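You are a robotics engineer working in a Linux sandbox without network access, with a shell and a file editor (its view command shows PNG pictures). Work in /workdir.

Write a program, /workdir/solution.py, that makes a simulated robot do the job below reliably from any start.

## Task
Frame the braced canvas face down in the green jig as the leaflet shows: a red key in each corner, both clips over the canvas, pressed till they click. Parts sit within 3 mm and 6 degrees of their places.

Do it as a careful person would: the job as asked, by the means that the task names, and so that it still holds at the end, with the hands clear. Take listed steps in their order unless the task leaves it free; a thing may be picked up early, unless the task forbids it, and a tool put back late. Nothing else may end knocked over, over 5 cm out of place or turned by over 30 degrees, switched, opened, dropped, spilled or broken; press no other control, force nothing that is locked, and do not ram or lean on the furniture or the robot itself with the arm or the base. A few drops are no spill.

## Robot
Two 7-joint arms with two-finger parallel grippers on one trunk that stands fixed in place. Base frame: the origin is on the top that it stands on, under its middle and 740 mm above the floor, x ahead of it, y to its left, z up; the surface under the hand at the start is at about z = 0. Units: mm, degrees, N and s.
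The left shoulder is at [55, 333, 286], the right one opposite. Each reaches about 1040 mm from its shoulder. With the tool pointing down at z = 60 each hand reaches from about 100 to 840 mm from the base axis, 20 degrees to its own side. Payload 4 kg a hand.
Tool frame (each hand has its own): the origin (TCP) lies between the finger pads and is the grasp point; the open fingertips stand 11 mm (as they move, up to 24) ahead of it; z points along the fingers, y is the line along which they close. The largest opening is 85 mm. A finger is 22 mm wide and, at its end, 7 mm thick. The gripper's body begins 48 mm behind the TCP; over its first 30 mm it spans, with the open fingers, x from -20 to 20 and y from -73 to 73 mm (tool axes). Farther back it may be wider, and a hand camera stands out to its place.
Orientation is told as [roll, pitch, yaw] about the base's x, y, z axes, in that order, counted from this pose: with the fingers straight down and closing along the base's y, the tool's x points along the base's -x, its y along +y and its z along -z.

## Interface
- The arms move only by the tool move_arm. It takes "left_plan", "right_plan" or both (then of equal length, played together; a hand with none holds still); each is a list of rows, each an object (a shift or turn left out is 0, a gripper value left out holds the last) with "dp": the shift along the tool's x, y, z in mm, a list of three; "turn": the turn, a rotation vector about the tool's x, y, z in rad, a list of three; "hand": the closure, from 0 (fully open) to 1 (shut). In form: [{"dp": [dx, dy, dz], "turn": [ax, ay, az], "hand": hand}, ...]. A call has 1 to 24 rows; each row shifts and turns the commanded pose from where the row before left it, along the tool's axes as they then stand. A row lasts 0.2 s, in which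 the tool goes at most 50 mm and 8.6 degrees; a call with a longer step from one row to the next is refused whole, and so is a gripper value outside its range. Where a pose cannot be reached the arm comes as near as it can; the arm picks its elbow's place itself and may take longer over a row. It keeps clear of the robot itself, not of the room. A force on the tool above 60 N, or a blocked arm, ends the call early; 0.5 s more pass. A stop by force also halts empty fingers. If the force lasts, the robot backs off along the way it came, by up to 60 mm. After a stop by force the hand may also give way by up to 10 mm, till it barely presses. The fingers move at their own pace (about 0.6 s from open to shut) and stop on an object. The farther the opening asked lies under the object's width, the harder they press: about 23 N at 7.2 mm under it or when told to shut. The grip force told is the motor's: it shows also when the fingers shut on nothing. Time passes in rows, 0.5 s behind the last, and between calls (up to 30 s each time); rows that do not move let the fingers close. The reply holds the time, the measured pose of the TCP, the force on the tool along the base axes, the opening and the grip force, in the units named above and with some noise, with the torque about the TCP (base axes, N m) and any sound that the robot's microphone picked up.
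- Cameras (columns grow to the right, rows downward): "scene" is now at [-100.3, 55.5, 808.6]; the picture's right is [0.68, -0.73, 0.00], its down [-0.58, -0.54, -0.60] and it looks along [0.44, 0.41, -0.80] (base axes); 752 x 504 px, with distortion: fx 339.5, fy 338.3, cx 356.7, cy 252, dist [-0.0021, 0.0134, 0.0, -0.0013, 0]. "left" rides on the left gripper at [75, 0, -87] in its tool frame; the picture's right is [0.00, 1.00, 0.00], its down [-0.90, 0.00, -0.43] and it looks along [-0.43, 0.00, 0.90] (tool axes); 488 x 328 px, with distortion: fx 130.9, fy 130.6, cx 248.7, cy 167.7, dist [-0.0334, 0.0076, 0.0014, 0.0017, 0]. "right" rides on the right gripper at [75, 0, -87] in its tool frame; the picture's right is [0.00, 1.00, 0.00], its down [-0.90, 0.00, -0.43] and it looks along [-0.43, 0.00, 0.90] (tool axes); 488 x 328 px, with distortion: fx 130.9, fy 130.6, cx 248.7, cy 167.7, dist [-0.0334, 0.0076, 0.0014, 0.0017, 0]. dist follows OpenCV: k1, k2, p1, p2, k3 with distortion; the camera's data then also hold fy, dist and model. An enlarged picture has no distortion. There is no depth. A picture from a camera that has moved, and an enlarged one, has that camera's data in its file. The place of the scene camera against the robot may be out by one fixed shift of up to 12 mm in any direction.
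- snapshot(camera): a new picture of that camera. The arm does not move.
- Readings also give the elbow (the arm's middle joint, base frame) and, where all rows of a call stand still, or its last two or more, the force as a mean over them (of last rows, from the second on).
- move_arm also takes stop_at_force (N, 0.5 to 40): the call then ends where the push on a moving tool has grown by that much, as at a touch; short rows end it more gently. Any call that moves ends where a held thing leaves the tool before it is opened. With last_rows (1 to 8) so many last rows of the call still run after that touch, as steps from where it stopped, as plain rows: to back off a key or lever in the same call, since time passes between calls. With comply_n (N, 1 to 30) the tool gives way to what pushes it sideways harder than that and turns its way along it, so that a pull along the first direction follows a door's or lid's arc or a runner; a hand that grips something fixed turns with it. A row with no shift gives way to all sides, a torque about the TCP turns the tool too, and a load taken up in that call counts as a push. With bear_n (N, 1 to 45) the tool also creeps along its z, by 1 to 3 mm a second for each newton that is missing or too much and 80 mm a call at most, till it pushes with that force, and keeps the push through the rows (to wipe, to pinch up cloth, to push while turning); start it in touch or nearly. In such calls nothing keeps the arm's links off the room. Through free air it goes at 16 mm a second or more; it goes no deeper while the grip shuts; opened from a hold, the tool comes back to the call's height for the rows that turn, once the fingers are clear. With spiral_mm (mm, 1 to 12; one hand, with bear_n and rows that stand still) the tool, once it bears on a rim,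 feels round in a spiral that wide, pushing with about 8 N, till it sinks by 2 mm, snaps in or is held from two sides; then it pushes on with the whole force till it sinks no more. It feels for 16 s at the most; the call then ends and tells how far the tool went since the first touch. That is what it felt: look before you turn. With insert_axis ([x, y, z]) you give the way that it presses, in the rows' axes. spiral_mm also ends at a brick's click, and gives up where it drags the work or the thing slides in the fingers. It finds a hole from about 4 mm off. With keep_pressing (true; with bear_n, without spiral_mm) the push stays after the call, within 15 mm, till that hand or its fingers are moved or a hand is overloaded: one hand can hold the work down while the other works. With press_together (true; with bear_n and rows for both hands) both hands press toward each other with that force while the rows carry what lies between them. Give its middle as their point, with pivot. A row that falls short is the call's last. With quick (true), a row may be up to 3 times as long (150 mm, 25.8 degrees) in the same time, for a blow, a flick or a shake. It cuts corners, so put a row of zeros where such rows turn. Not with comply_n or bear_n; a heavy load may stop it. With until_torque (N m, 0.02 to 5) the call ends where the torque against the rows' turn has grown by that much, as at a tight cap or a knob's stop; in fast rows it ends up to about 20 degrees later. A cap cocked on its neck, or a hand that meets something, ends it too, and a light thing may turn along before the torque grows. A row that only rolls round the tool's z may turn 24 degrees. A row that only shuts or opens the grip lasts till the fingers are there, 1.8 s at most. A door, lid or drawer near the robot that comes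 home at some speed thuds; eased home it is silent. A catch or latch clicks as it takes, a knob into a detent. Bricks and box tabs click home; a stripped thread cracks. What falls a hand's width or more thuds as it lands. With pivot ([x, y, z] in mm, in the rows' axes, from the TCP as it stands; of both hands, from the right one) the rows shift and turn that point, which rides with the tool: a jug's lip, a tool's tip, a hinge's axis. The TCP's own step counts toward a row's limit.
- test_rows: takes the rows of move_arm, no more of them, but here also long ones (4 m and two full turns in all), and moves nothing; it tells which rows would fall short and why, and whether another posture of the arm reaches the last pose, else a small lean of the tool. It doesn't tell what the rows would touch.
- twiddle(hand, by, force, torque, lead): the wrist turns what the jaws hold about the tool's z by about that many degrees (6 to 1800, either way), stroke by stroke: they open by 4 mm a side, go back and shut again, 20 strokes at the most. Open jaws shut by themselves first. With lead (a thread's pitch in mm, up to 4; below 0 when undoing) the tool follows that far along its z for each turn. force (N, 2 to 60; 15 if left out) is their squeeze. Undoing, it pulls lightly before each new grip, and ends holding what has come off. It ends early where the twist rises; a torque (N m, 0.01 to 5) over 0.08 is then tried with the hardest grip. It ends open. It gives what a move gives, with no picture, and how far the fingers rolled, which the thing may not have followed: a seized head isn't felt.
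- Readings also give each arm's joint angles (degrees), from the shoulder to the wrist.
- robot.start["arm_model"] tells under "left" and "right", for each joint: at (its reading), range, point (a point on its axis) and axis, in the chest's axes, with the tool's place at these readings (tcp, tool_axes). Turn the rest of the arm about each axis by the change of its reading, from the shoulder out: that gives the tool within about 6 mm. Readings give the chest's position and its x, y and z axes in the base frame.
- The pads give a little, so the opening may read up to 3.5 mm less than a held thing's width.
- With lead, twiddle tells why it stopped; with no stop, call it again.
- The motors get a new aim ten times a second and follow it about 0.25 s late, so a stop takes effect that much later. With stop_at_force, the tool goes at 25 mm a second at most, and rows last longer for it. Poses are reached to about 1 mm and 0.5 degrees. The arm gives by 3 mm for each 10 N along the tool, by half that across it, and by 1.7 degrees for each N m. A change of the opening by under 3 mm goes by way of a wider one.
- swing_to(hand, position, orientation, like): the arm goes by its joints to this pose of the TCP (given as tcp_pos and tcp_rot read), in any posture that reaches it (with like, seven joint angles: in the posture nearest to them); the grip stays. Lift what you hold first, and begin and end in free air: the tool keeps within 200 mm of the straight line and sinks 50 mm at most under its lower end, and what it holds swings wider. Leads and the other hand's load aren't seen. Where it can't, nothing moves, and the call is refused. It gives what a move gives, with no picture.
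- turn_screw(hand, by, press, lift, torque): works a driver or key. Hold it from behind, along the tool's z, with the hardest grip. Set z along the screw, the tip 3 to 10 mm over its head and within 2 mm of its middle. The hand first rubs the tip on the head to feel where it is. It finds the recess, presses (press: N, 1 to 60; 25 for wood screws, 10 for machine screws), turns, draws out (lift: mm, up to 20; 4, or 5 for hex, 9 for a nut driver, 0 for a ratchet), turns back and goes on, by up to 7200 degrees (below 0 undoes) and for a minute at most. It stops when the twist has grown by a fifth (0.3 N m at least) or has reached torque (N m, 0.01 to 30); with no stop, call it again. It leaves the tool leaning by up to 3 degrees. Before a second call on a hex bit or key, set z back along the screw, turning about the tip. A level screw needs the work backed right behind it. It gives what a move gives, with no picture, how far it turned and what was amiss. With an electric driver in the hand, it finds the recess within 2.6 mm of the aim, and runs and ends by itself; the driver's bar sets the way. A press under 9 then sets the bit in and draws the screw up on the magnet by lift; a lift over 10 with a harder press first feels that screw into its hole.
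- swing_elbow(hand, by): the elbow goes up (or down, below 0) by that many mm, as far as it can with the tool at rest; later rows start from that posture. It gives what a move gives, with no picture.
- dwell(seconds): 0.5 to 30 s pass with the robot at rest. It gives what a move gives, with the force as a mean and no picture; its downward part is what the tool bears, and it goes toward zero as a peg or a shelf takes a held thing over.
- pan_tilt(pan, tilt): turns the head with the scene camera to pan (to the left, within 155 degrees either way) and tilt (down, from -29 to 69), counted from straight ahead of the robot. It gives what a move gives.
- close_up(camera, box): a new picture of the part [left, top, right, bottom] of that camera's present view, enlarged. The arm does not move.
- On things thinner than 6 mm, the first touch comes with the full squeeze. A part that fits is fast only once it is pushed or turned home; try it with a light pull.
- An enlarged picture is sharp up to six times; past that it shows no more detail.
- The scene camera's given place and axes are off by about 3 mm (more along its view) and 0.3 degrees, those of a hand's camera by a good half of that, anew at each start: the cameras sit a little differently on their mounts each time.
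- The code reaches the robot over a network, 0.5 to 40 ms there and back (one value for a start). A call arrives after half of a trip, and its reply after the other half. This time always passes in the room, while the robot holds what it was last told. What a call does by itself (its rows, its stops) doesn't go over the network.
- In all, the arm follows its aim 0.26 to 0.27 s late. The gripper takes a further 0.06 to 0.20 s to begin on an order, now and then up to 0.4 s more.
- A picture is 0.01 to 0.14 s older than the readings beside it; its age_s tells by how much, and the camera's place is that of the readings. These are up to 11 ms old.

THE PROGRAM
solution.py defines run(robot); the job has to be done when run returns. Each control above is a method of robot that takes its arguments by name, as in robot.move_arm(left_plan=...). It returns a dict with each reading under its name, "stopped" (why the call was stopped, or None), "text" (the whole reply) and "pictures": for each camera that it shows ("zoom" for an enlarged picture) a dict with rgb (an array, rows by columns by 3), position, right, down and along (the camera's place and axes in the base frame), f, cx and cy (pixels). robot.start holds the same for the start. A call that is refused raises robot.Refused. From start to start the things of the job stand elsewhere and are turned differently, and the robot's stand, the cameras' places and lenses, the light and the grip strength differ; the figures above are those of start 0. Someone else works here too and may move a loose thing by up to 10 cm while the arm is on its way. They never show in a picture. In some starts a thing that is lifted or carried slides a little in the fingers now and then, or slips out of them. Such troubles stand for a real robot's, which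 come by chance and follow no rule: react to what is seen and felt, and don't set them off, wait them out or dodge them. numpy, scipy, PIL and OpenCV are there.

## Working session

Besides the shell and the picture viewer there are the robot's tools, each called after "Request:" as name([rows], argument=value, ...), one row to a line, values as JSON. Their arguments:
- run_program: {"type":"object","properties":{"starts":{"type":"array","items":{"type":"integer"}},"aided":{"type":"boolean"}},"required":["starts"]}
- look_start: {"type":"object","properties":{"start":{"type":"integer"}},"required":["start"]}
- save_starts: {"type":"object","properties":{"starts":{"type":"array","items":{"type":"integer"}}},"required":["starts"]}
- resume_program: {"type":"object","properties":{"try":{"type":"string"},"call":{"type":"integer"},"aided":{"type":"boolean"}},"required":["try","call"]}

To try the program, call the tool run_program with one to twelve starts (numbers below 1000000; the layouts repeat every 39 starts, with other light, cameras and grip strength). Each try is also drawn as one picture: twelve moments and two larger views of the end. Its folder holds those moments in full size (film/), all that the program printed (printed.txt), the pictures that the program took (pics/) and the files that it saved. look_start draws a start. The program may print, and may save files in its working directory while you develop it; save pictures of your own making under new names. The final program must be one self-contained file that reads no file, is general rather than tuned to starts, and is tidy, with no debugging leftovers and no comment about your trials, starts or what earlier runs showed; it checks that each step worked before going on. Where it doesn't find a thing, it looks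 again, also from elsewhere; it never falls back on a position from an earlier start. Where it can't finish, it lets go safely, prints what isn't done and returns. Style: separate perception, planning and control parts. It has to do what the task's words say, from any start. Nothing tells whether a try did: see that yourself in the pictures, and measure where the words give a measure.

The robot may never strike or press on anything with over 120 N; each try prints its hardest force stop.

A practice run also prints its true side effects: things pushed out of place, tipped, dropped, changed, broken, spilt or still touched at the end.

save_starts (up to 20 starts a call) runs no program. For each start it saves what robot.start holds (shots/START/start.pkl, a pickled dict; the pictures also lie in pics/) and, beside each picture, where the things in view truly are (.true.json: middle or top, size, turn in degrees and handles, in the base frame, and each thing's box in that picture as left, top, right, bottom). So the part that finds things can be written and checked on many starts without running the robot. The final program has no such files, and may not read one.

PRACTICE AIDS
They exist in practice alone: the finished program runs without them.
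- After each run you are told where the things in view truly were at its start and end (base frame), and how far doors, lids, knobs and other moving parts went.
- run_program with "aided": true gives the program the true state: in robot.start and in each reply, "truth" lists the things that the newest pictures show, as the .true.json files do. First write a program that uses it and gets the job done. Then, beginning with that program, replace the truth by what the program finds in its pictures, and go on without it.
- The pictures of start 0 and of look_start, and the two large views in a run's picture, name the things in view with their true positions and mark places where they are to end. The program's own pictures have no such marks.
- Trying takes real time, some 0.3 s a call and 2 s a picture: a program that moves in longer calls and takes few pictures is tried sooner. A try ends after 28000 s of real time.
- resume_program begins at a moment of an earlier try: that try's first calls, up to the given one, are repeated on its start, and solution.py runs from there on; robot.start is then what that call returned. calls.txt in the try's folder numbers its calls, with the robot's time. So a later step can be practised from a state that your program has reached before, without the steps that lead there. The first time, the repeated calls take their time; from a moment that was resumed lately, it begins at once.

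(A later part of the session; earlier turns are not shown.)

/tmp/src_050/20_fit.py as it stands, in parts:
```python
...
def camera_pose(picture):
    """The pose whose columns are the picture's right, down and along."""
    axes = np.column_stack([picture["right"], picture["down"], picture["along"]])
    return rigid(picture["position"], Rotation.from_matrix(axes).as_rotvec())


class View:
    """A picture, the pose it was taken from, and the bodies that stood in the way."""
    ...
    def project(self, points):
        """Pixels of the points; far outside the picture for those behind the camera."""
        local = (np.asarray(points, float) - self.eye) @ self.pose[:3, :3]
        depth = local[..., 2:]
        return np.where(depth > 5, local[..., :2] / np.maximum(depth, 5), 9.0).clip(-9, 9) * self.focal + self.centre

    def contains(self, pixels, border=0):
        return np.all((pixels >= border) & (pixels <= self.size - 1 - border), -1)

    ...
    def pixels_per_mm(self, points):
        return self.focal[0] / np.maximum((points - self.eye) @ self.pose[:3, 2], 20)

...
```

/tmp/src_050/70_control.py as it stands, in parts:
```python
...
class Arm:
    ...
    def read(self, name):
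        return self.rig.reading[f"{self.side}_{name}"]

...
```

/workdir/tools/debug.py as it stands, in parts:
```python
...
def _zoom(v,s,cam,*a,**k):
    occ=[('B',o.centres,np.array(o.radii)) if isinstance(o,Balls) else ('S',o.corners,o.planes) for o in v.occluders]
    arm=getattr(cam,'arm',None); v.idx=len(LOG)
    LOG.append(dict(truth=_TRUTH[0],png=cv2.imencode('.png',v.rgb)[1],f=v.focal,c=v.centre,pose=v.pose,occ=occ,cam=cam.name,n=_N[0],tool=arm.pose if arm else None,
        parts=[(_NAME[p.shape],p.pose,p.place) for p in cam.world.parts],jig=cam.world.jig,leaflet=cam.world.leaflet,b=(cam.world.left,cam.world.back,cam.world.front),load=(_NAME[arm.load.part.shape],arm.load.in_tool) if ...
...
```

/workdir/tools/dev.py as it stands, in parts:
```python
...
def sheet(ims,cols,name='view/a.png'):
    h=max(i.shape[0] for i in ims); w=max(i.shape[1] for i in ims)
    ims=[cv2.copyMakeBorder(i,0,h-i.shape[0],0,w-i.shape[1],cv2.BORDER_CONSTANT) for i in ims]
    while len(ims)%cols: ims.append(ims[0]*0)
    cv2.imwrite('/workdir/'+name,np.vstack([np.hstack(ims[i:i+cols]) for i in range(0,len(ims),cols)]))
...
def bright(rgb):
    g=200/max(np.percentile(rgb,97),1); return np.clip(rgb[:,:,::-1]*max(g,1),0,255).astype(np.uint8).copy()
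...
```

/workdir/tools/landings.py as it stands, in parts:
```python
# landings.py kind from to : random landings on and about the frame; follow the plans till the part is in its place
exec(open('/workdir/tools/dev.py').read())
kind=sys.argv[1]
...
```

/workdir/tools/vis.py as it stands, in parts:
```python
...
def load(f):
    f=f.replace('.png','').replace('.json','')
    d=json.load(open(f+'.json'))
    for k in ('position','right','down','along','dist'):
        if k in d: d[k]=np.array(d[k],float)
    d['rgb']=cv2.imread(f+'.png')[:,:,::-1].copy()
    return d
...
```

Request:
run_program(starts=[1001,1004,1007,1010,1013,1016,1019,1022,1025,1028,1031,1034])

```text
start 1001: the program ran to its end; ended at 463 s after 344 calls; force stops 0; side effects: none; picture: runs/053_start1001/film.png
truly, at the start (base frame, mm): long frame moulding middle [207.0, 575.0, 15.0], turned -2.0 degrees; butterfly key middle [448.0, 652.0, 8.0], turned 2.0 degrees; short frame moulding middle [232.0, 218.0, 11.0], turned -178.0 degrees; butterfly key middle [85.0, 633.0, 8.0], turned 61.0 degrees; long frame moulding middle [151.0, 824.0, 15.0], turned -1.0 degrees; butterfly key middle [449.0, 456.0, 8.0], turned 79.0 degrees; short frame moulding middle [167.0, 85.0, 11.0], turned -153.0 degrees; butterfly key middle [74.0, 691.0, 8.0], turned -89.0 degrees; braced canvas middle [458.0, -43.0, 8.0], turned 1.0 degrees; canvas clip middle [244.0, 689.0, 8.0], turned 127.0 degrees; canvas clip middle [381.0, 653.0, 8.0], turned -108.0 degrees; grooved post middle [264.0, -269.0, 79.0], turned 180.0 degrees; square pot rim middle [230.0, -163.0, 9.0], turned -90.0 degrees; grooved post middle [206.0, -269.0, 79.0], turned 180.0 degrees; grooved post middle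 [264.0, -327.0, 79.0], turned 180.0 degrees
truly, at the end (base frame, mm): long frame moulding middle [216.0, 399.0, 27.0], turned -90.0 degrees; butterfly key middle [213.0, 292.0, 26.0], turned -45.0 degrees; short frame moulding middle [295.0, 504.0, 23.0], turned -180.0 degrees; butterfly key middle [377.0, 508.0, 26.0], turned -45.0 degrees; long frame moulding middle [374.0, 401.0, 27.0], turned 90.0 degrees; short frame moulding middle [295.0, 296.0, 23.0], turned 0.0 degrees; butterfly key middle [376.0, 293.0, 26.0], turned -136.0 degrees; braced canvas middle [295.0, 400.0, 26.0], turned 90.0 degrees; canvas clip middle [227.0, 399.0, 42.0], turned -90.0 degrees; canvas clip middle [363.0, 401.0, 42.0], turned 90.0 degrees
Setback: stopped in row 7 (left hand): the held thing left the tool; the commanded pose is now the measured one
The frame is finished.

start 1004: the program ran to its end; ended at 481 s after 328 calls; force stops 0; side effects: none; picture: runs/053_start1004/film.png
truly, at the start (base frame, mm): long frame moulding middle [206.0, 97.0, 15.0], turned 3.0 degrees; butterfly key middle [114.0, 282.0, 8.0], turned 172.0 degrees; short frame moulding middle [273.0, -291.0, 11.0], turned 7.0 degrees; butterfly key middle [170.0, 155.0, 8.0], turned 13.0 degrees; long frame moulding middle [242.0, 217.0, 15.0], turned -8.0 degrees; butterfly key middle [263.0, 349.0, 8.0], turned -165.0 degrees; short frame moulding middle [256.0, -361.0, 11.0], turned -179.0 degrees; butterfly key middle [511.0, 310.0, 8.0], turned -124.0 degrees; braced canvas middle [187.0, -516.0, 8.0], turned -15.0 degrees; canvas clip middle [284.0, 290.0, 8.0], turned -61.0 degrees; canvas clip middle [459.0, 313.0, 8.0], turned 59.0 degrees; picture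 frame leaflet middle [586.0, -63.0, 133.0], turned -89.0 degrees
truly, at the end (base frame, mm): long frame moulding middle [216.0, -100.0, 27.0], turned -90.0 degrees; butterfly key middle [213.0, -207.0, 26.0], turned -43.0 degrees; short frame moulding middle [295.0, -204.0, 23.0], turned 0.0 degrees; butterfly key middle [377.0, 7.0, 26.0], turned -45.0 degrees; long frame moulding middle [374.0, -101.0, 27.0], turned 90.0 degrees; butterfly key middle [213.0, 7.0, 26.0], turned -135.0 degrees; short frame moulding middle [296.0, 4.0, 23.0], turned 180.0 degrees; butterfly key middle [377.0, -207.0, 26.0], turned -136.0 degrees; braced canvas middle [296.0, -101.0, 26.0], turned 90.0 degrees; canvas clip middle [227.0, -100.0, 42.0], turned -89.0 degrees; canvas clip middle [363.0, -100.0, 42.0], turned 89.0 degrees
The frame is finished.

start 1007: the program ran to its end; ended at 397 s after 301 calls; force stops 0; side effects: none; picture: runs/053_start1007/film.png
truly, at the start (base frame, mm): long frame moulding middle [317.0, 175.0, 15.0], turned 0.0 degrees; butterfly key middle [254.0, 306.0, 8.0], turned -38.0 degrees; short frame moulding middle [200.0, -253.0, 11.0], turned 179.0 degrees; butterfly key middle [423.0, 421.0, 8.0], turned -92.0 degrees; long frame moulding middle [310.0, 247.0, 15.0], turned -2.0 degrees; butterfly key middle [207.0, 321.0, 8.0], turned -119.0 degrees; short frame moulding middle [292.0, -326.0, 11.0], turned -180.0 degrees; butterfly key middle [54.0, 148.0, 8.0], turned 61.0 degrees; braced canvas middle [246.0, -475.0, 8.0], turned -3.0 degrees; canvas clip middle [336.0, 351.0, 8.0], turned -141.0 degrees; canvas clip middle [343.0, 124.0, 8.0], turned -91.0 degrees; picture frame leaflet middle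 [589.0, -22.0, 133.0], turned -82.0 degrees; grooved post middle [264.0, -719.0, 79.0], turned 180.0 degrees; square pot rim middle [230.0, -613.0, 9.0], turned -90.0 degrees
truly, at the end (base frame, mm): long frame moulding middle [217.0, -51.0, 27.0], turned -90.0 degrees; butterfly key middle [377.0, 58.0, 26.0], turned -45.0 degrees; short frame moulding middle [295.0, 54.0, 23.0], turned -180.0 degrees; butterfly key middle [377.0, -157.0, 26.0], turned -132.0 degrees; long frame moulding middle [374.0, -49.0, 27.0], turned 90.0 degrees; butterfly key middle [214.0, -158.0, 26.0], turned -45.0 degrees; short frame moulding middle [295.0, -154.0, 23.0], turned 0.0 degrees; butterfly key middle [214.0, 57.0, 26.0], turned 46.0 degrees; braced canvas middle [295.0, -51.0, 26.0], turned 90.0 degrees; canvas clip middle [363.0, -49.0, 42.0], turned 90.0 degrees; canvas clip middle [228.0, -51.0, 42.0], turned -90.0 degrees
The frame is finished.

start 1010: the program ran to its end; ended at 476 s after 329 calls; force stops 0; side effects: none; picture: runs/053_start1010/film.png
truly, at the start (base frame, mm): long frame moulding middle [176.0, 103.0, 15.0], turned -175.0 degrees; butterfly key middle [481.0, 320.0, 8.0], turned -41.0 degrees; short frame moulding middle [109.0, -160.0, 11.0], turned 92.0 degrees; butterfly key middle [252.0, 320.0, 8.0], turned -73.0 degrees; long frame moulding middle [304.0, 227.0, 15.0], turned 2.0 degrees; butterfly key middle [362.0, 390.0, 8.0], turned -18.0 degrees; short frame moulding middle [280.0, -339.0, 11.0], turned -177.0 degrees; butterfly key middle [231.0, 366.0, 8.0], turned 100.0 degrees; braced canvas middle [190.0, -510.0, 8.0], turned -11.0 degrees; canvas clip middle [31.0, 188.0, 8.0], turned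 108.0 degrees; canvas clip middle [127.0, 272.0, 8.0], turned -13.0 degrees; picture frame leaflet middle [585.0, 11.0, 133.0], turned -84.0 degrees
truly, at the end (base frame, mm): long frame moulding middle [373.0, -101.0, 27.0], turned 90.0 degrees; butterfly key middle [376.0, 7.0, 26.0], turned -46.0 degrees; short frame moulding middle [295.0, 3.0, 23.0], turned -180.0 degrees; long frame moulding middle [216.0, -100.0, 27.0], turned -90.0 degrees; butterfly key middle [213.0, 7.0, 26.0], turned -135.0 degrees; short frame moulding middle [295.0, -205.0, 23.0], turned 0.0 degrees; butterfly key middle [214.0, -208.0, 26.0], turned 135.0 degrees; braced canvas middle [296.0, -101.0, 26.0], turned 90.0 degrees; canvas clip middle [362.0, -101.0, 42.0], turned 90.0 degrees; canvas clip middle [227.0, -100.0, 42.0], turned -90.0 degrees
The frame is finished.

start 1013: the program ran to its end; ended at 399 s after 305 calls; force stops 0; side effects: none; picture: runs/053_start1013/film.png
truly, at the start (base frame, mm): long frame moulding middle [296.0, 709.0, 15.0], turned -2.0 degrees; short frame moulding middle [376.0, 318.0, 11.0], turned 179.0 degrees; butterfly key middle [395.0, 862.0, 8.0], turned 164.0 degrees; long frame moulding middle [224.0, 821.0, 15.0], turned 6.0 degrees; butterfly key middle [248.0, 926.0, 8.0], turned 116.0 degrees; short frame moulding middle [195.0, 213.0, 11.0], turned -176.0 degrees; butterfly key middle [463.0, 813.0, 8.0], turned -152.0 degrees; braced canvas middle [157.0, 74.0, 8.0], turned -177.0 degrees; canvas clip middle [166.0, 942.0, 8.0], turned -12.0 degrees; canvas clip middle [115.0, 591.0, 8.0], turned -7.0 degrees; grooved post middle [264.0, -169.0, 79.0], turned 180.0 degrees; square pot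 rim middle [230.0, -63.0, 9.0], turned -90.0 degrees; grooved post middle [206.0, -169.0, 79.0], turned 180.0 degrees; grooved post middle [264.0, -227.0, 79.0], turned 180.0 degrees; grooved post middle [206.0, -227.0, 79.0], turned 180.0 degrees; post block middle [235.0, -198.0, 12.0], turned -90.0 degrees
truly, at the end (base frame, mm): long frame moulding middle [216.0, 501.0, 27.0], turned -90.0 degrees; butterfly key middle [213.0, 393.0, 26.0], turned -45.0 degrees; short frame moulding middle [296.0, 396.0, 23.0], turned 0.0 degrees; butterfly key middle [213.0, 608.0, 26.0], turned -138.0 degrees; long frame moulding middle [374.0, 499.0, 27.0], turned 90.0 degrees; butterfly key middle [377.0, 606.0, 26.0], turned 135.0 degrees; short frame moulding middle [295.0, 604.0, 23.0], turned 180.0 degrees; butterfly key middle [377.0, 392.0, 26.0], turned -135.0 degrees; braced canvas middle [293.0, 500.0, 26.0], turned -90.0 degrees; canvas clip middle [363.0, 499.0, 42.0], turned 90.0 degrees; canvas clip middle [227.0, 501.0, 42.0], turned -90.0 degrees
The frame is finished.

start 1016: the program ran to its end; ended at 441 s after 330 calls; force stops 0; side effects: none; picture: runs/053_start1016/film.png
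truly, at the start (base frame, mm): long frame moulding middle [311.0, 500.0, 15.0], turned 2.0 degrees; butterfly key middle [511.0, 729.0, 8.0], turned -85.0 degrees; short frame moulding middle [154.0, 140.0, 11.0], turned 143.0 degrees; butterfly key middle [379.0, 606.0, 8.0], turned 24.0 degrees; long frame moulding middle [106.0, 612.0, 15.0], turned 166.0 degrees; butterfly key middle [132.0, 517.0, 8.0], turned -126.0 degrees; short frame moulding middle [275.0, 16.0, 11.0], turned 180.0 degrees; butterfly key middle [320.0, 793.0, 8.0], turned 57.0 degrees; braced canvas middle [259.0, -100.0, 8.0], turned -9.0 degrees; canvas clip middle [482.0, 575.0, 8.0], turned -170.0 degrees; canvas clip middle [277.0, 654.0, 8.0], turned 62.0 degrees; picture frame leaflet middle [563.0, 298.0, 133.0], turned -93.0 degrees; square pot rim middle [230.0, -263.0, 9.0], turned -90.0 degrees
truly, at the end (base frame, mm): long frame moulding middle [216.0, 299.0, 27.0], turned -90.0 degrees; butterfly key middle [377.0, 192.0, 26.0], turned -135.0 degrees; short frame moulding middle [295.0, 403.0, 23.0], turned -180.0 degrees; butterfly key middle [377.0, 407.0, 26.0], turned -45.0 degrees; long frame moulding middle [373.0, 300.0, 27.0], turned 90.0 degrees; butterfly key middle [213.0, 192.0, 26.0], turned 135.0 degrees; short frame moulding middle [295.0, 195.0, 23.0], turned 0.0 degrees; butterfly key middle [213.0, 406.0, 26.0], turned 45.0 degrees; braced canvas middle [295.0, 300.0, 26.0], turned 90.0 degrees; canvas clip middle [227.0, 299.0, 42.0], turned -90.0 degrees; canvas clip middle [362.0, 300.0, 42.0], turned 91.0 degrees
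The frame is finished.

start 1019: the program ran to its end; ended at 646 s after 455 calls; force stops 0; side effects: none; picture: runs/053_start1019/film.png
truly, at the start (base frame, mm): long frame moulding middle [365.0, 487.0, 15.0], turned 0.0 degrees; butterfly key middle [292.0, 707.0, 8.0], turned 10.0 degrees; short frame moulding middle [257.0, 107.0, 11.0], turned -1.0 degrees; long frame moulding middle [306.0, 620.0, 15.0], turned -160.0 degrees; butterfly key middle [94.0, 604.0, 8.0], turned 168.0 degrees; short frame moulding middle [203.0, 19.0, 11.0], turned -174.0 degrees; butterfly key middle [140.0, 733.0, 8.0], turned 58.0 degrees; braced canvas middle [325.0, -121.0, 8.0], turned 6.0 degrees; canvas clip middle [76.0, 440.0, 8.0], turned -31.0 degrees; canvas clip middle [191.0, 749.0, 8.0], turned 159.0 degrees; picture frame leaflet middle [560.0, 218.0, 133.0], turned -87.0 degrees
truly, at the end (base frame, mm): long frame moulding middle [218.0, 299.0, 27.0], turned -90.0 degrees; short frame moulding middle [295.0, 195.0, 23.0], turned 0.0 degrees; butterfly key middle [215.0, 406.0, 26.0], turned -135.0 degrees; long frame moulding middle [374.0, 299.0, 27.0], turned 90.0 degrees; butterfly key middle [214.0, 192.0, 26.0], turned 135.0 degrees; short frame moulding middle [296.0, 403.0, 23.0], turned -180.0 degrees; butterfly key middle [377.0, 192.0, 26.0], turned -135.0 degrees; braced canvas middle [295.0, 300.0, 26.0], turned 90.0 degrees; canvas clip middle [229.0, 299.0, 42.0], turned -90.0 degrees; canvas clip middle [363.0, 299.0, 42.0], turned 90.0 degrees
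Setback: a long moulding is not where it was seen
Setback: a short moulding did not go into its place
Setback: stopped (left hand): the held thing left the tool; the commanded pose is now the measured one
Setback: stopped (left hand): the held thing left the tool; the commanded pose is now the measured one
Setback: stopped in row 7 (left hand): the held thing left the tool; the commanded pose is now the measured one
Setback: stopped in row 6 (left hand): the held thing left the tool; the commanded pose is now the measured one
The frame is finished.

start 1022: the program ran to its end; ended at 449 s after 324 calls; force stops 0; side effects: none; picture: runs/053_start1022/film.png
truly, at the start (base frame, mm): long frame moulding middle [300.0, 105.0, 15.0], turned 0.0 degrees; butterfly key middle [433.0, 236.0, 8.0], turned 127.0 degrees; short frame moulding middle [277.0, -293.0, 11.0], turned -173.0 degrees; butterfly key middle [442.0, 339.0, 8.0], turned 159.0 degrees; long frame moulding middle [240.0, 209.0, 15.0], turned 0.0 degrees; butterfly key middle [129.0, 281.0, 8.0], turned 30.0 degrees; short frame moulding middle [372.0, -386.0, 11.0], turned 180.0 degrees; butterfly key middle [319.0, 55.0, 8.0], turned 176.0 degrees; braced canvas middle [218.0, -523.0, 8.0], turned -1.0 degrees; canvas clip middle [224.0, 352.0, 8.0], turned 0.0 degrees; canvas clip middle [286.0, 361.0, 8.0], turned 6.0 degrees; picture frame leaflet middle [572.0, -49.0, 133.0], turned -94.0 degrees
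truly, at the end (base frame, mm): long frame moulding middle [373.0, -99.0, 27.0], turned 90.0 degrees; butterfly key middle [377.0, 7.0, 26.0], turned 136.0 degrees; short frame moulding middle [294.0, -204.0, 23.0], turned 0.0 degrees; butterfly key middle [213.0, 8.0, 26.0], turned 45.0 degrees; long frame moulding middle [216.0, -99.0, 27.0], turned -90.0 degrees; butterfly key middle [213.0, -207.0, 26.0], turned 135.0 degrees; short frame moulding middle [295.0, 4.0, 23.0], turned 180.0 degrees; butterfly key middle [376.0, -208.0, 26.0], turned -135.0 degrees; braced canvas middle [295.0, -100.0, 26.0], turned 90.0 degrees; canvas clip middle [227.0, -99.0, 42.0], turned -90.0 degrees; canvas clip middle [362.0, -99.0, 42.0], turned 90.0 degrees
The frame is finished.

start 1025: the program ran to its end; ended at 469 s after 334 calls; force stops 0; side effects: none; picture: runs/053_start1025/film.png
truly, at the start (base frame, mm): long frame moulding middle [301.0, 105.0, 15.0], turned 173.0 degrees; butterfly key middle [214.0, 377.0, 8.0], turned -57.0 degrees; short frame moulding middle [267.0, -277.0, 11.0], turned 179.0 degrees; butterfly key middle [96.0, 128.0, 8.0], turned 114.0 degrees; long frame moulding middle [324.0, 231.0, 15.0], turned -12.0 degrees; butterfly key middle [440.0, -10.0, 8.0], turned -115.0 degrees; short frame moulding middle [265.0, -345.0, 11.0], turned -180.0 degrees; butterfly key middle [352.0, 329.0, 8.0], turned 131.0 degrees; braced canvas middle [324.0, -510.0, 8.0], turned 173.0 degrees; canvas clip middle [259.0, 434.0, 8.0], turned -72.0 degrees; canvas clip middle [161.0, 343.0, 8.0], turned 135.0 degrees; picture frame leaflet middle [579.0, 5.0, 133.0], turned -95.0 degrees; square pot rim middle [230.0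, -663.0, 9.0], turned -90.0 degrees; grooved post middle [264.0, -769.0, 79.0], turned 180.0 degrees
truly, at the end (base frame, mm): long frame moulding middle [374.0, -100.0, 27.0], turned 90.0 degrees; butterfly key middle [213.0, -206.0, 26.0], turned -45.0 degrees; short frame moulding middle [295.0, -204.0, 23.0], turned 0.0 degrees; butterfly key middle [213.0, 8.0, 26.0], turned 43.0 degrees; long frame moulding middle [216.0, -99.0, 27.0], turned -90.0 degrees; butterfly key middle [377.0, -208.0, 26.0], turned -136.0 degrees; short frame moulding middle [296.0, 4.0, 23.0], turned 180.0 degrees; butterfly key middle [377.0, 7.0, 26.0], turned 135.0 degrees; braced canvas middle [294.0, -99.0, 26.0], turned -90.0 degrees; canvas clip middle [227.0, -99.0, 42.0], turned -92.0 degrees; canvas clip middle [363.0, -100.0, 42.0], turned 90.0 degrees
Setback: the fingers closed to 0 mm at a long moulding
Setback: a long moulding is not where it was seen
The frame is finished.

start 1028: the program ran to its end; ended at 523 s after 369 calls; force stops 0; side effects: none; picture: runs/053_start1028/film.png
truly, at the start (base frame, mm): long frame moulding middle [324.0, 595.0, 15.0], turned 7.0 degrees; butterfly key middle [520.0, 791.0, 8.0], turned -93.0 degrees; short frame moulding middle [372.0, 178.0, 11.0], turned -179.0 degrees; butterfly key middle [95.0, 605.0, 8.0], turned -47.0 degrees; long frame moulding middle [324.0, 684.0, 15.0], turned -4.0 degrees; butterfly key middle [431.0, 757.0, 8.0], turned -140.0 degrees; short frame moulding middle [221.0, 110.0, 11.0], turned 176.0 degrees; butterfly key middle [452.0, 441.0, 8.0], turned -163.0 degrees; braced canvas middle [305.0, -14.0, 8.0], turned 6.0 degrees; canvas clip middle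 [364.0, 876.0, 8.0], turned -160.0 degrees; canvas clip middle [39.0, 463.0, 8.0], turned -147.0 degrees; grooved post middle [264.0, -269.0, 79.0], turned 180.0 degrees; square pot rim middle [230.0, -163.0, 9.0], turned -90.0 degrees; grooved post middle [206.0, -269.0, 79.0], turned 180.0 degrees; grooved post middle [264.0, -327.0, 79.0], turned 180.0 degrees
truly, at the end (base frame, mm): long frame moulding middle [374.0, 401.0, 27.0], turned 90.0 degrees; butterfly key middle [377.0, 508.0, 26.0], turned -45.0 degrees; short frame moulding middle [295.0, 504.0, 23.0], turned 180.0 degrees; butterfly key middle [213.0, 508.0, 26.0], turned 45.0 degrees; long frame moulding middle [217.0, 401.0, 27.0], turned -90.0 degrees; butterfly key middle [378.0, 294.0, 26.0], turned -135.0 degrees; short frame moulding middle [296.0, 297.0, 23.0], turned 0.0 degrees; butterfly key middle [214.0, 294.0, 26.0], turned 135.0 degrees; braced canvas middle [296.0, 401.0, 26.0], turned 90.0 degrees; canvas clip middle [363.0, 401.0, 42.0], turned 90.0 degrees; canvas clip middle [228.0, 401.0, 42.0], turned -90.0 degrees
Setback: the fingers closed to 0 mm at a long moulding
Setback: a long moulding is not where it was seen
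Setback: the right hand's camera does not make out the jig
The frame is finished.

start 1031: the program ran to its end; ended at 443 s after 323 calls; force stops 0; side effects: none; picture: runs/053_start1031/film.png
truly, at the start (base frame, mm): long frame moulding middle [262.0, 155.0, 15.0], turned -8.0 degrees; butterfly key middle [574.0, 194.0, 8.0], turned -20.0 degrees; short frame moulding middle [115.0, -182.0, 11.0], turned -42.0 degrees; butterfly key middle [34.0, 136.0, 8.0], turned 81.0 degrees; long frame moulding middle [274.0, 230.0, 15.0], turned 0.0 degrees; butterfly key middle [79.0, 35.0, 8.0], turned 13.0 degrees; short frame moulding middle [291.0, -328.0, 11.0], turned -175.0 degrees; butterfly key middle [406.0, 419.0, 8.0], turned 4.0 degrees; braced canvas middle [321.0, -453.0, 8.0], turned 6.0 degrees; canvas clip middle [184.0, 437.0, 8.0], turned -112.0 degrees; canvas clip middle [253.0, 378.0, 8.0], turned 68.0 degrees; picture frame leaflet middle [576.0, -111.0, 133.0], turned -97.0 degrees
truly, at the end (base frame, mm): long frame moulding middle [216.0, -51.0, 27.0], turned -90.0 degrees; butterfly key middle [377.0, 56.0, 26.0], turned -45.0 degrees; short frame moulding middle [295.0, -155.0, 23.0], turned 0.0 degrees; butterfly key middle [214.0, 57.0, 26.0], turned 45.0 degrees; long frame moulding middle [374.0, -51.0, 27.0], turned 90.0 degrees; butterfly key middle [213.0, -158.0, 26.0], turned -44.0 degrees; short frame moulding middle [295.0, 53.0, 23.0], turned -180.0 degrees; butterfly key middle [377.0, -158.0, 26.0], turned -135.0 degrees; braced canvas middle [294.0, -51.0, 26.0], turned 90.0 degrees; canvas clip middle [227.0, -51.0, 42.0], turned -91.0 degrees; canvas clip middle [363.0, -51.0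, 42.0], turned 90.0 degrees
Setback: the fingers closed to 0 mm at a long moulding
Setback: a long moulding is not where it was seen
The frame is finished.

start 1034: the program ran to its end; ended at 430 s after 327 calls; force stops 0; side effects: none; picture: runs/053_start1034/film.png
truly, at the start (base frame, mm): long frame moulding middle [71.0, 560.0, 15.0], turned -98.0 degrees; butterfly key middle [381.0, 677.0, 8.0], turned -120.0 degrees; short frame moulding middle [350.0, 311.0, 11.0], turned 171.0 degrees; butterfly key middle [300.0, 662.0, 8.0], turned 92.0 degrees; long frame moulding middle [235.0, 795.0, 15.0], turned -10.0 degrees; short frame moulding middle [443.0, 210.0, 11.0], turned 172.0 degrees; butterfly key middle [189.0, 663.0, 8.0], turned 63.0 degrees; braced canvas middle [251.0, 75.0, 8.0], turned 0.0 degrees; canvas clip middle [431.0, 967.0, 8.0], turned -75.0 degrees; canvas clip middle [361.0, 723.0, 8.0], turned -112.0 degrees; grooved post middle [264.0, -169.0, 79.0], turned 180.0 degrees; square pot rim middle [230.0, -63.0, 9.0], turned -90.0 degrees; grooved post middle [206.0, -169.0, 79.0], turned 180.0 degrees; grooved post middle [264.0, -227.0, 79.0], turned 180.0 degrees; grooved post middle [206.0, -227.0, 79.0], turned 180.0 degrees; post block middle [235.0, -198.0, 12.0], turned -90.0 degrees
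truly, at the end (base frame, mm): long frame moulding middle [217.0, 500.0, 27.0], turned -90.0 degrees; butterfly key middle [213.0, 607.0, 26.0], turned -135.0 degrees; short frame moulding middle [295.0, 604.0, 23.0], turned -180.0 degrees; butterfly key middle [378.0, 607.0, 26.0], turned 135.0 degrees; long frame moulding middle [374.0, 499.0, 27.0], turned 90.0 degrees; butterfly key middle [377.0, 392.0, 26.0], turned -135.0 degrees; short frame moulding middle [296.0, 396.0, 23.0], turned 0.0 degrees; butterfly key middle [214.0, 393.0, 26.0], turned -43.0 degrees; braced canvas middle [295.0, 501.0, 26.0], turned 90.0 degrees; canvas clip middle [228.0, 500.0, 42.0], turned -90.0 degrees; canvas clip middle [363.0, 499.0, 42.0], turned 90.0 degrees
The frame is finished.
```

```bash
cd /workdir; cmp solution.py tools/final_053.py && echo same; ls runs/053_start1001/film; python3 -c "
from PIL import Image
import glob
for f in sorted(glob.glob('runs/053_start1001/film/*'))[-3:]: print(f, Image.open(f).size)
print(Image.open('runs/053_start1001/film.png').size)"
```

```text
same
00_0s.png
01_28s.png
02_51s.png
03_77s.png
04_104s.png
05_138s.png
06_166s.png
07_212s.png
08_264s.png
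09_330s.png
10_388s.png
11_463s.png
runs/053_start1001/film/09_330s.png (640, 400)
runs/053_start1001/film/10_388s.png (640, 400)
runs/053_start1001/film/11_463s.png (640, 400)
(1280, 1000)
```

View /workdir/runs/053_start1019/film.png

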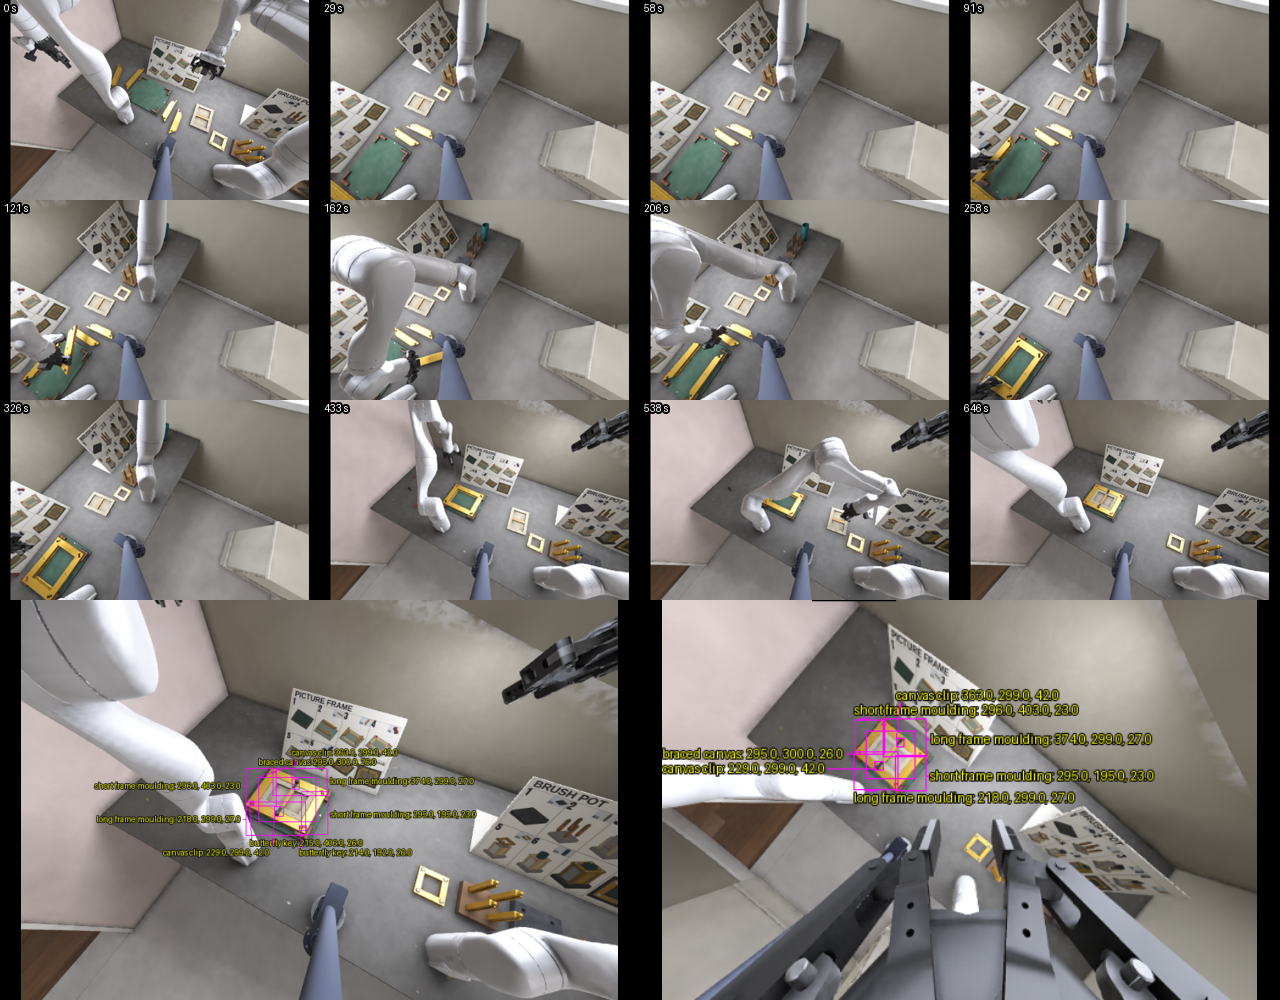

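```bash
cd /workdir; cat > tools/corners.py <<'E'
# corners.py run:x,y ... : the last close-up of each corner and each clip
exec(open('/workdir/tools/dev.py').read())
import os
ims=[]
for a in sys.argv[1:]:
    run,xy=a.split(':'); x,y=map(float,xy.split(','))
    fs=sorted(glob.glob(f'runs/{run}/pics/*_zoom.json'))[-14:][::-1]
    for dx,dy,z in [(82,107,34),(-82,107,34),(-82,-107,34),(82,-107,34),(68,0,42),(-68,0,42)]:
        p=np.array([[x+dx,y+dy,z]]); best=None
        for f in fs:
            j=json.load(open(f)); j['rgb']=cv2.imread(f[:-4]+'png')[:,:,::-1]
            v=View(j,camera_pose(j),[]); px=v.project(p)
            if v.contains(px,60).all(): best=(f,v,px[0].astype(int),j['rgb']); break
        if not best: ims.append(np.zeros((200,200,3),np.uint8)); continue
        f,v,(u,w),rgb=best; r=int(32*v.pixels_per_mm(p)[0])
        pad=cv2.copyMakeBorder(bright(rgb),r,r,r,r,0); c=cv2.resize(pad[w:w+2*r,u:u+2*r],(200,200))
        cv2.putText(c,f'{run[9:]} #{os.path.basename(f)[:3]}',(3,14),0,0.45,(0,255,0)); ims.append(c)
sheet(ims,6)
E
python3 tools/corners.py 053_start1001:295,400 053_start1010:295,-100 053_start1019:295,300
```

```text
(no output)
```

View /workdir/view/a.png

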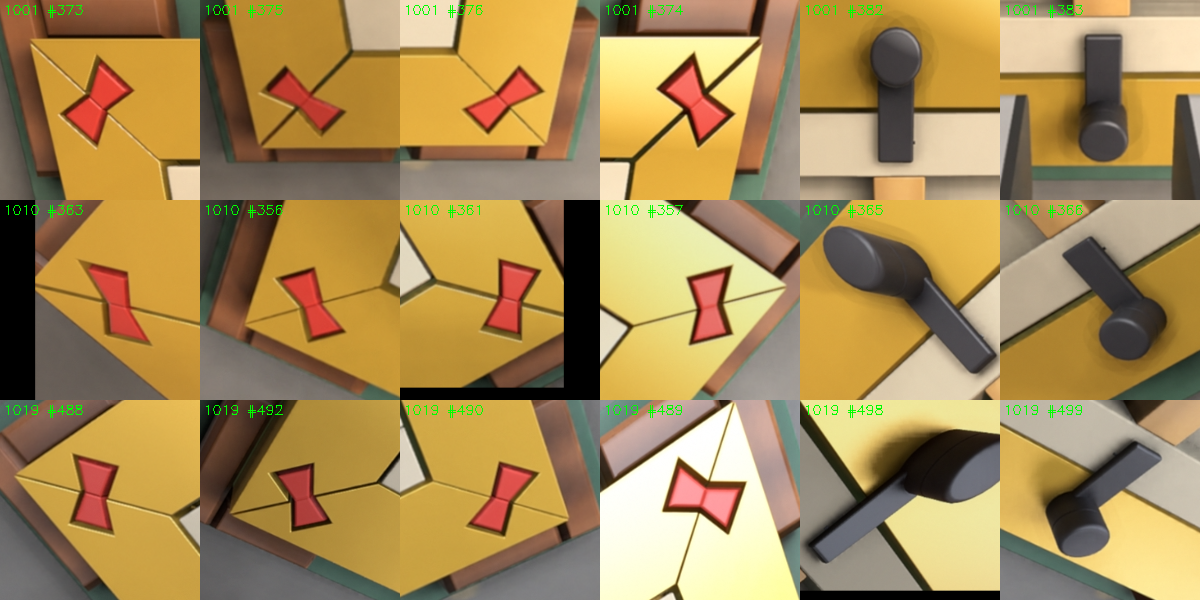

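```bash
cd /workdir; cat runs/053_start1019/printed.txt | cut -c1-150; awk '{printf "%s:%s:%s ", $1,$2,substr($4,1,2)} END{print ""}' runs/053_start1019/calls.txt | tr ' ' '\n' | sed -n '95,135p' | tr '\n' ' '; echo; python3 - <<'E'
exec(open('/workdir/tools/dev.py').read())
import os
fs=sorted(glob.glob('runs/053_start1019/pics/*.json'))
print(len(fs), set(os.path.basename(f)[4:-5] for f in fs))
out=[]
for f in fs:
    j=json.load(open(f)); n=int(os.path.basename(f)[:3])
    out.append(f"{n}{os.path.basename(f)[4]}({j['position'][0]:.0f},{j['position'][1]:.0f},{j['position'][2]:.0f})")
print(' '.join(out))
E
```

```text
Setback: a long moulding is not where it was seen
Setback: a short moulding did not go into its place
Setback: stopped (left hand): the held thing left the tool; the commanded pose is now the measured one
Setback: stopped (left hand): the held thing left the tool; the commanded pose is now the measured one
Setback: stopped in row 7 (left hand): the held thing left the tool; the commanded pose is now the measured one
Setback: stopped in row 6 (left hand): the held thing left the tool; the commanded pose is now the measured one
The frame is finished.
95:126.6:mo 96:128.7:mo 97:129.6:mo 98:131.6:mo 99:136.4:sw 100:139.7:sw 101:142.8:sw 102:142.8:cl 103:143.0:cl 104:143.0:cl 105:143.0:cl 106:148.5:sw 107:148.6:cl 108:148.6:cl 109:152.8:sw 110:152.8:cl 111:152.8:cl 112:154.6:mo 113:161.6:sw 114:161.6:cl 115:161.7:cl 116:161.7:cl 117:164.6:cl 118:164.6:cl 119:164.6:cl 120:174.7:sw 121:174.7:cl 122:174.8:cl 123:174.8:cl 124:176.3:mo 125:178.6:mo 126:180.5:mo 127:182.2:mo 128:184.7:sw 129:186.9:sw 130:186.9:cl 131:186.9:cl 132:189.8:mo 133:190.6:sw 134:194.5:mo 135:196.0:mo 
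194 {'scene', 'left', 'right', 'zoom'}
0l(-13,676,427) 0r(300,20,421) 0s(-100,36,796) 1z(-100,36,796) 2z(-100,36,796) 4z(-102,52,804) 5z(-102,52,804) 6z(-102,52,804) 7z(-102,52,804) 8z(-102,52,804) 9z(-102,52,804) 10z(-102,52,804) 11z(-102,52,804) 12z(-102,52,804) 13z(-102,52,804) 15z(-102,52,804) 16z(-102,52,804) 17z(-102,52,804) 18z(-102,52,804) 19z(-102,52,804) 24z(-102,52,804) 25z(-102,52,804) 28z(-130,-53,789) 29z(-130,-53,789) 30z(-130,-53,789) 33z(398,256,210) 34z(398,256,210) 35z(398,256,210) 36z(398,256,210) 37z(398,256,210) 40z(329,275,211) 41z(329,275,211) 42z(329,275,211) 45z(380,188,210) 46z(380,188,210) 48z(433,450,332) 49z(433,451,332) 50z(433,451,332) 51z(433,451,332) 52z(433,450,332) 53z(433,450,332) 54z(433,450,332) 55z(433,450,332) 56z(433,450,332) 58z(433,450,332) 61z(117,-43,315) 65z(412,723,264) 66z(412,723,264) 67z(412,723,264) 68z(412,723,264) 69z(412,723,264) 73z(377,647,195) 74z(377,647,195) 75z(376,648,195) 84z(376,223,194) 85z(376,223,194) 93z(376,223,196) 94z(376,223,196) 95z(376,223,196) 99z(453,482,159) 100z(453,482,159) 110z(27,105,156) 111z(27,105,156) 121z(259,269,211) 122z(259,269,211) 123z(259,269,211) 124z(259,269,211) 127z(278,201,211) 128z(278,201,211) 130z(210,182,211) 131z(210,182,211) 135z(132,210,195) 136z(132,210,195) 137z(132,210,195) 138z(132,210,195) 139z(132,210,195) 140z(132,210,195) 143z(102,181,196) 144z(102,181,196) 145z(102,181,196) 153z(214,376,195) 154z(214,376,195) 161z(214,375,195) 162z(214,375,195) 163z(214,375,195) 166z(330,104,195) 167z(330,104,195) 168z(330,104,195) 175z(369,193,195) 176z(369,193,195) 185z(369,194,195) 186z(369,194,195) 187z(369,194,195) 193z(295,32,179) 194z(295,32,179) 195z(295,32,179) 202z(390,406,179) 203z(390,406,179) 214z(391,405,179) 215z(391,405,179) 224z(392,407,178) 225z(392,407,178)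 226z(392,407,177) 229z(279,780,190) 235z(431,459,194) 236z(431,460,194) 247z(431,459,196) 250z(79,776,191) 257z(467,214,192) 259z(440,270,184) 260z(440,270,184) 261z(440,270,184) 264z(399,311,252) 265z(399,311,252) 266z(399,311,252) 267z(399,311,252) 270z(-88,32,805) 271z(-88,32,805) 272z(-88,32,805) 274z(-94,34,800) 275z(-94,34,800) 276z(-94,34,800) 282z(471,459,195) 296z(492,564,173) 304z(517,598,199) 310z(518,599,183) 311z(518,599,183) 315z(608,507,190) 321z(487,550,196) 322z(487,548,196) 323z(488,548,196) 324z(488,548,196) 327z(603,509,190) 333z(602,507,191) 334z(602,507,191) 337z(603,510,190) 344z(430,140,196) 345z(430,140,196) 356z(431,140,196) 359z(112,714,155) 366z(292,270,159) 367z(292,270,159) 377z(290,266,160) 380z(381,723,155) 387z(292,329,159) 388z(292,329,159) 399z(288,331,159) 401z(345,328,223) 402z(345,328,223) 403z(345,328,223) 407z(332,-215,175) 408z(332,-215,175) 409z(332,-215,175) 410z(332,-215,175) 411z(332,-215,175) 416z(334,-216,175) 417z(334,-216,175) 418z(334,-216,175) 421z(326,-219,175) 422z(326,-219,175) 423z(326,-219,175) 424z(326,-219,175) 425z(326,-219,175) 432z(390,299,176) 433z(390,299,175) 434z(390,299,175) 441z(392,300,175) 442z(392,300,175) 443z(392,300,175) 444z(392,300,175) 445z(392,300,175) 448z(137,714,191) 454z(310,336,196) 455z(310,337,196) 456z(310,337,196) 460z(310,334,159) 465z(310,335,195) 468z(131,532,132) 474z(337,299,137) 475z(337,299,137) 476z(337,299,137) 480z(333,295,100) 486z(336,294,136) 488z(356,265,272) 489z(356,265,272) 490z(356,265,272) 492z(307,460,190) 493z(307,460,190) 494z(307,460,190) 495z(307,460,190) 496z(307,460,190) 497z(307,460,190) 498z(307,460,190) 499z(307,460,190)
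```

```bash
cd /workdir; python3 - <<'E'
exec(open('/workdir/tools/dev.py').read())
ims=[]
for n in [110,111,121,122,123,124,127,128,131,135,143,144,153,154,161,162,229,250,257,260,282,296,304,310,315,321,327,333,337,344]:
    im=cv2.imread(f'runs/053_start1019/pics/{n:03d}_zoom.png'); c=cv2.resize(bright(im[:,:,::-1]),(260,175)); cv2.putText(c,str(n),(3,14),0,0.5,(0,255,0)); ims.append(c)
sheet(ims,6)
E
```

```text
(no output)
```

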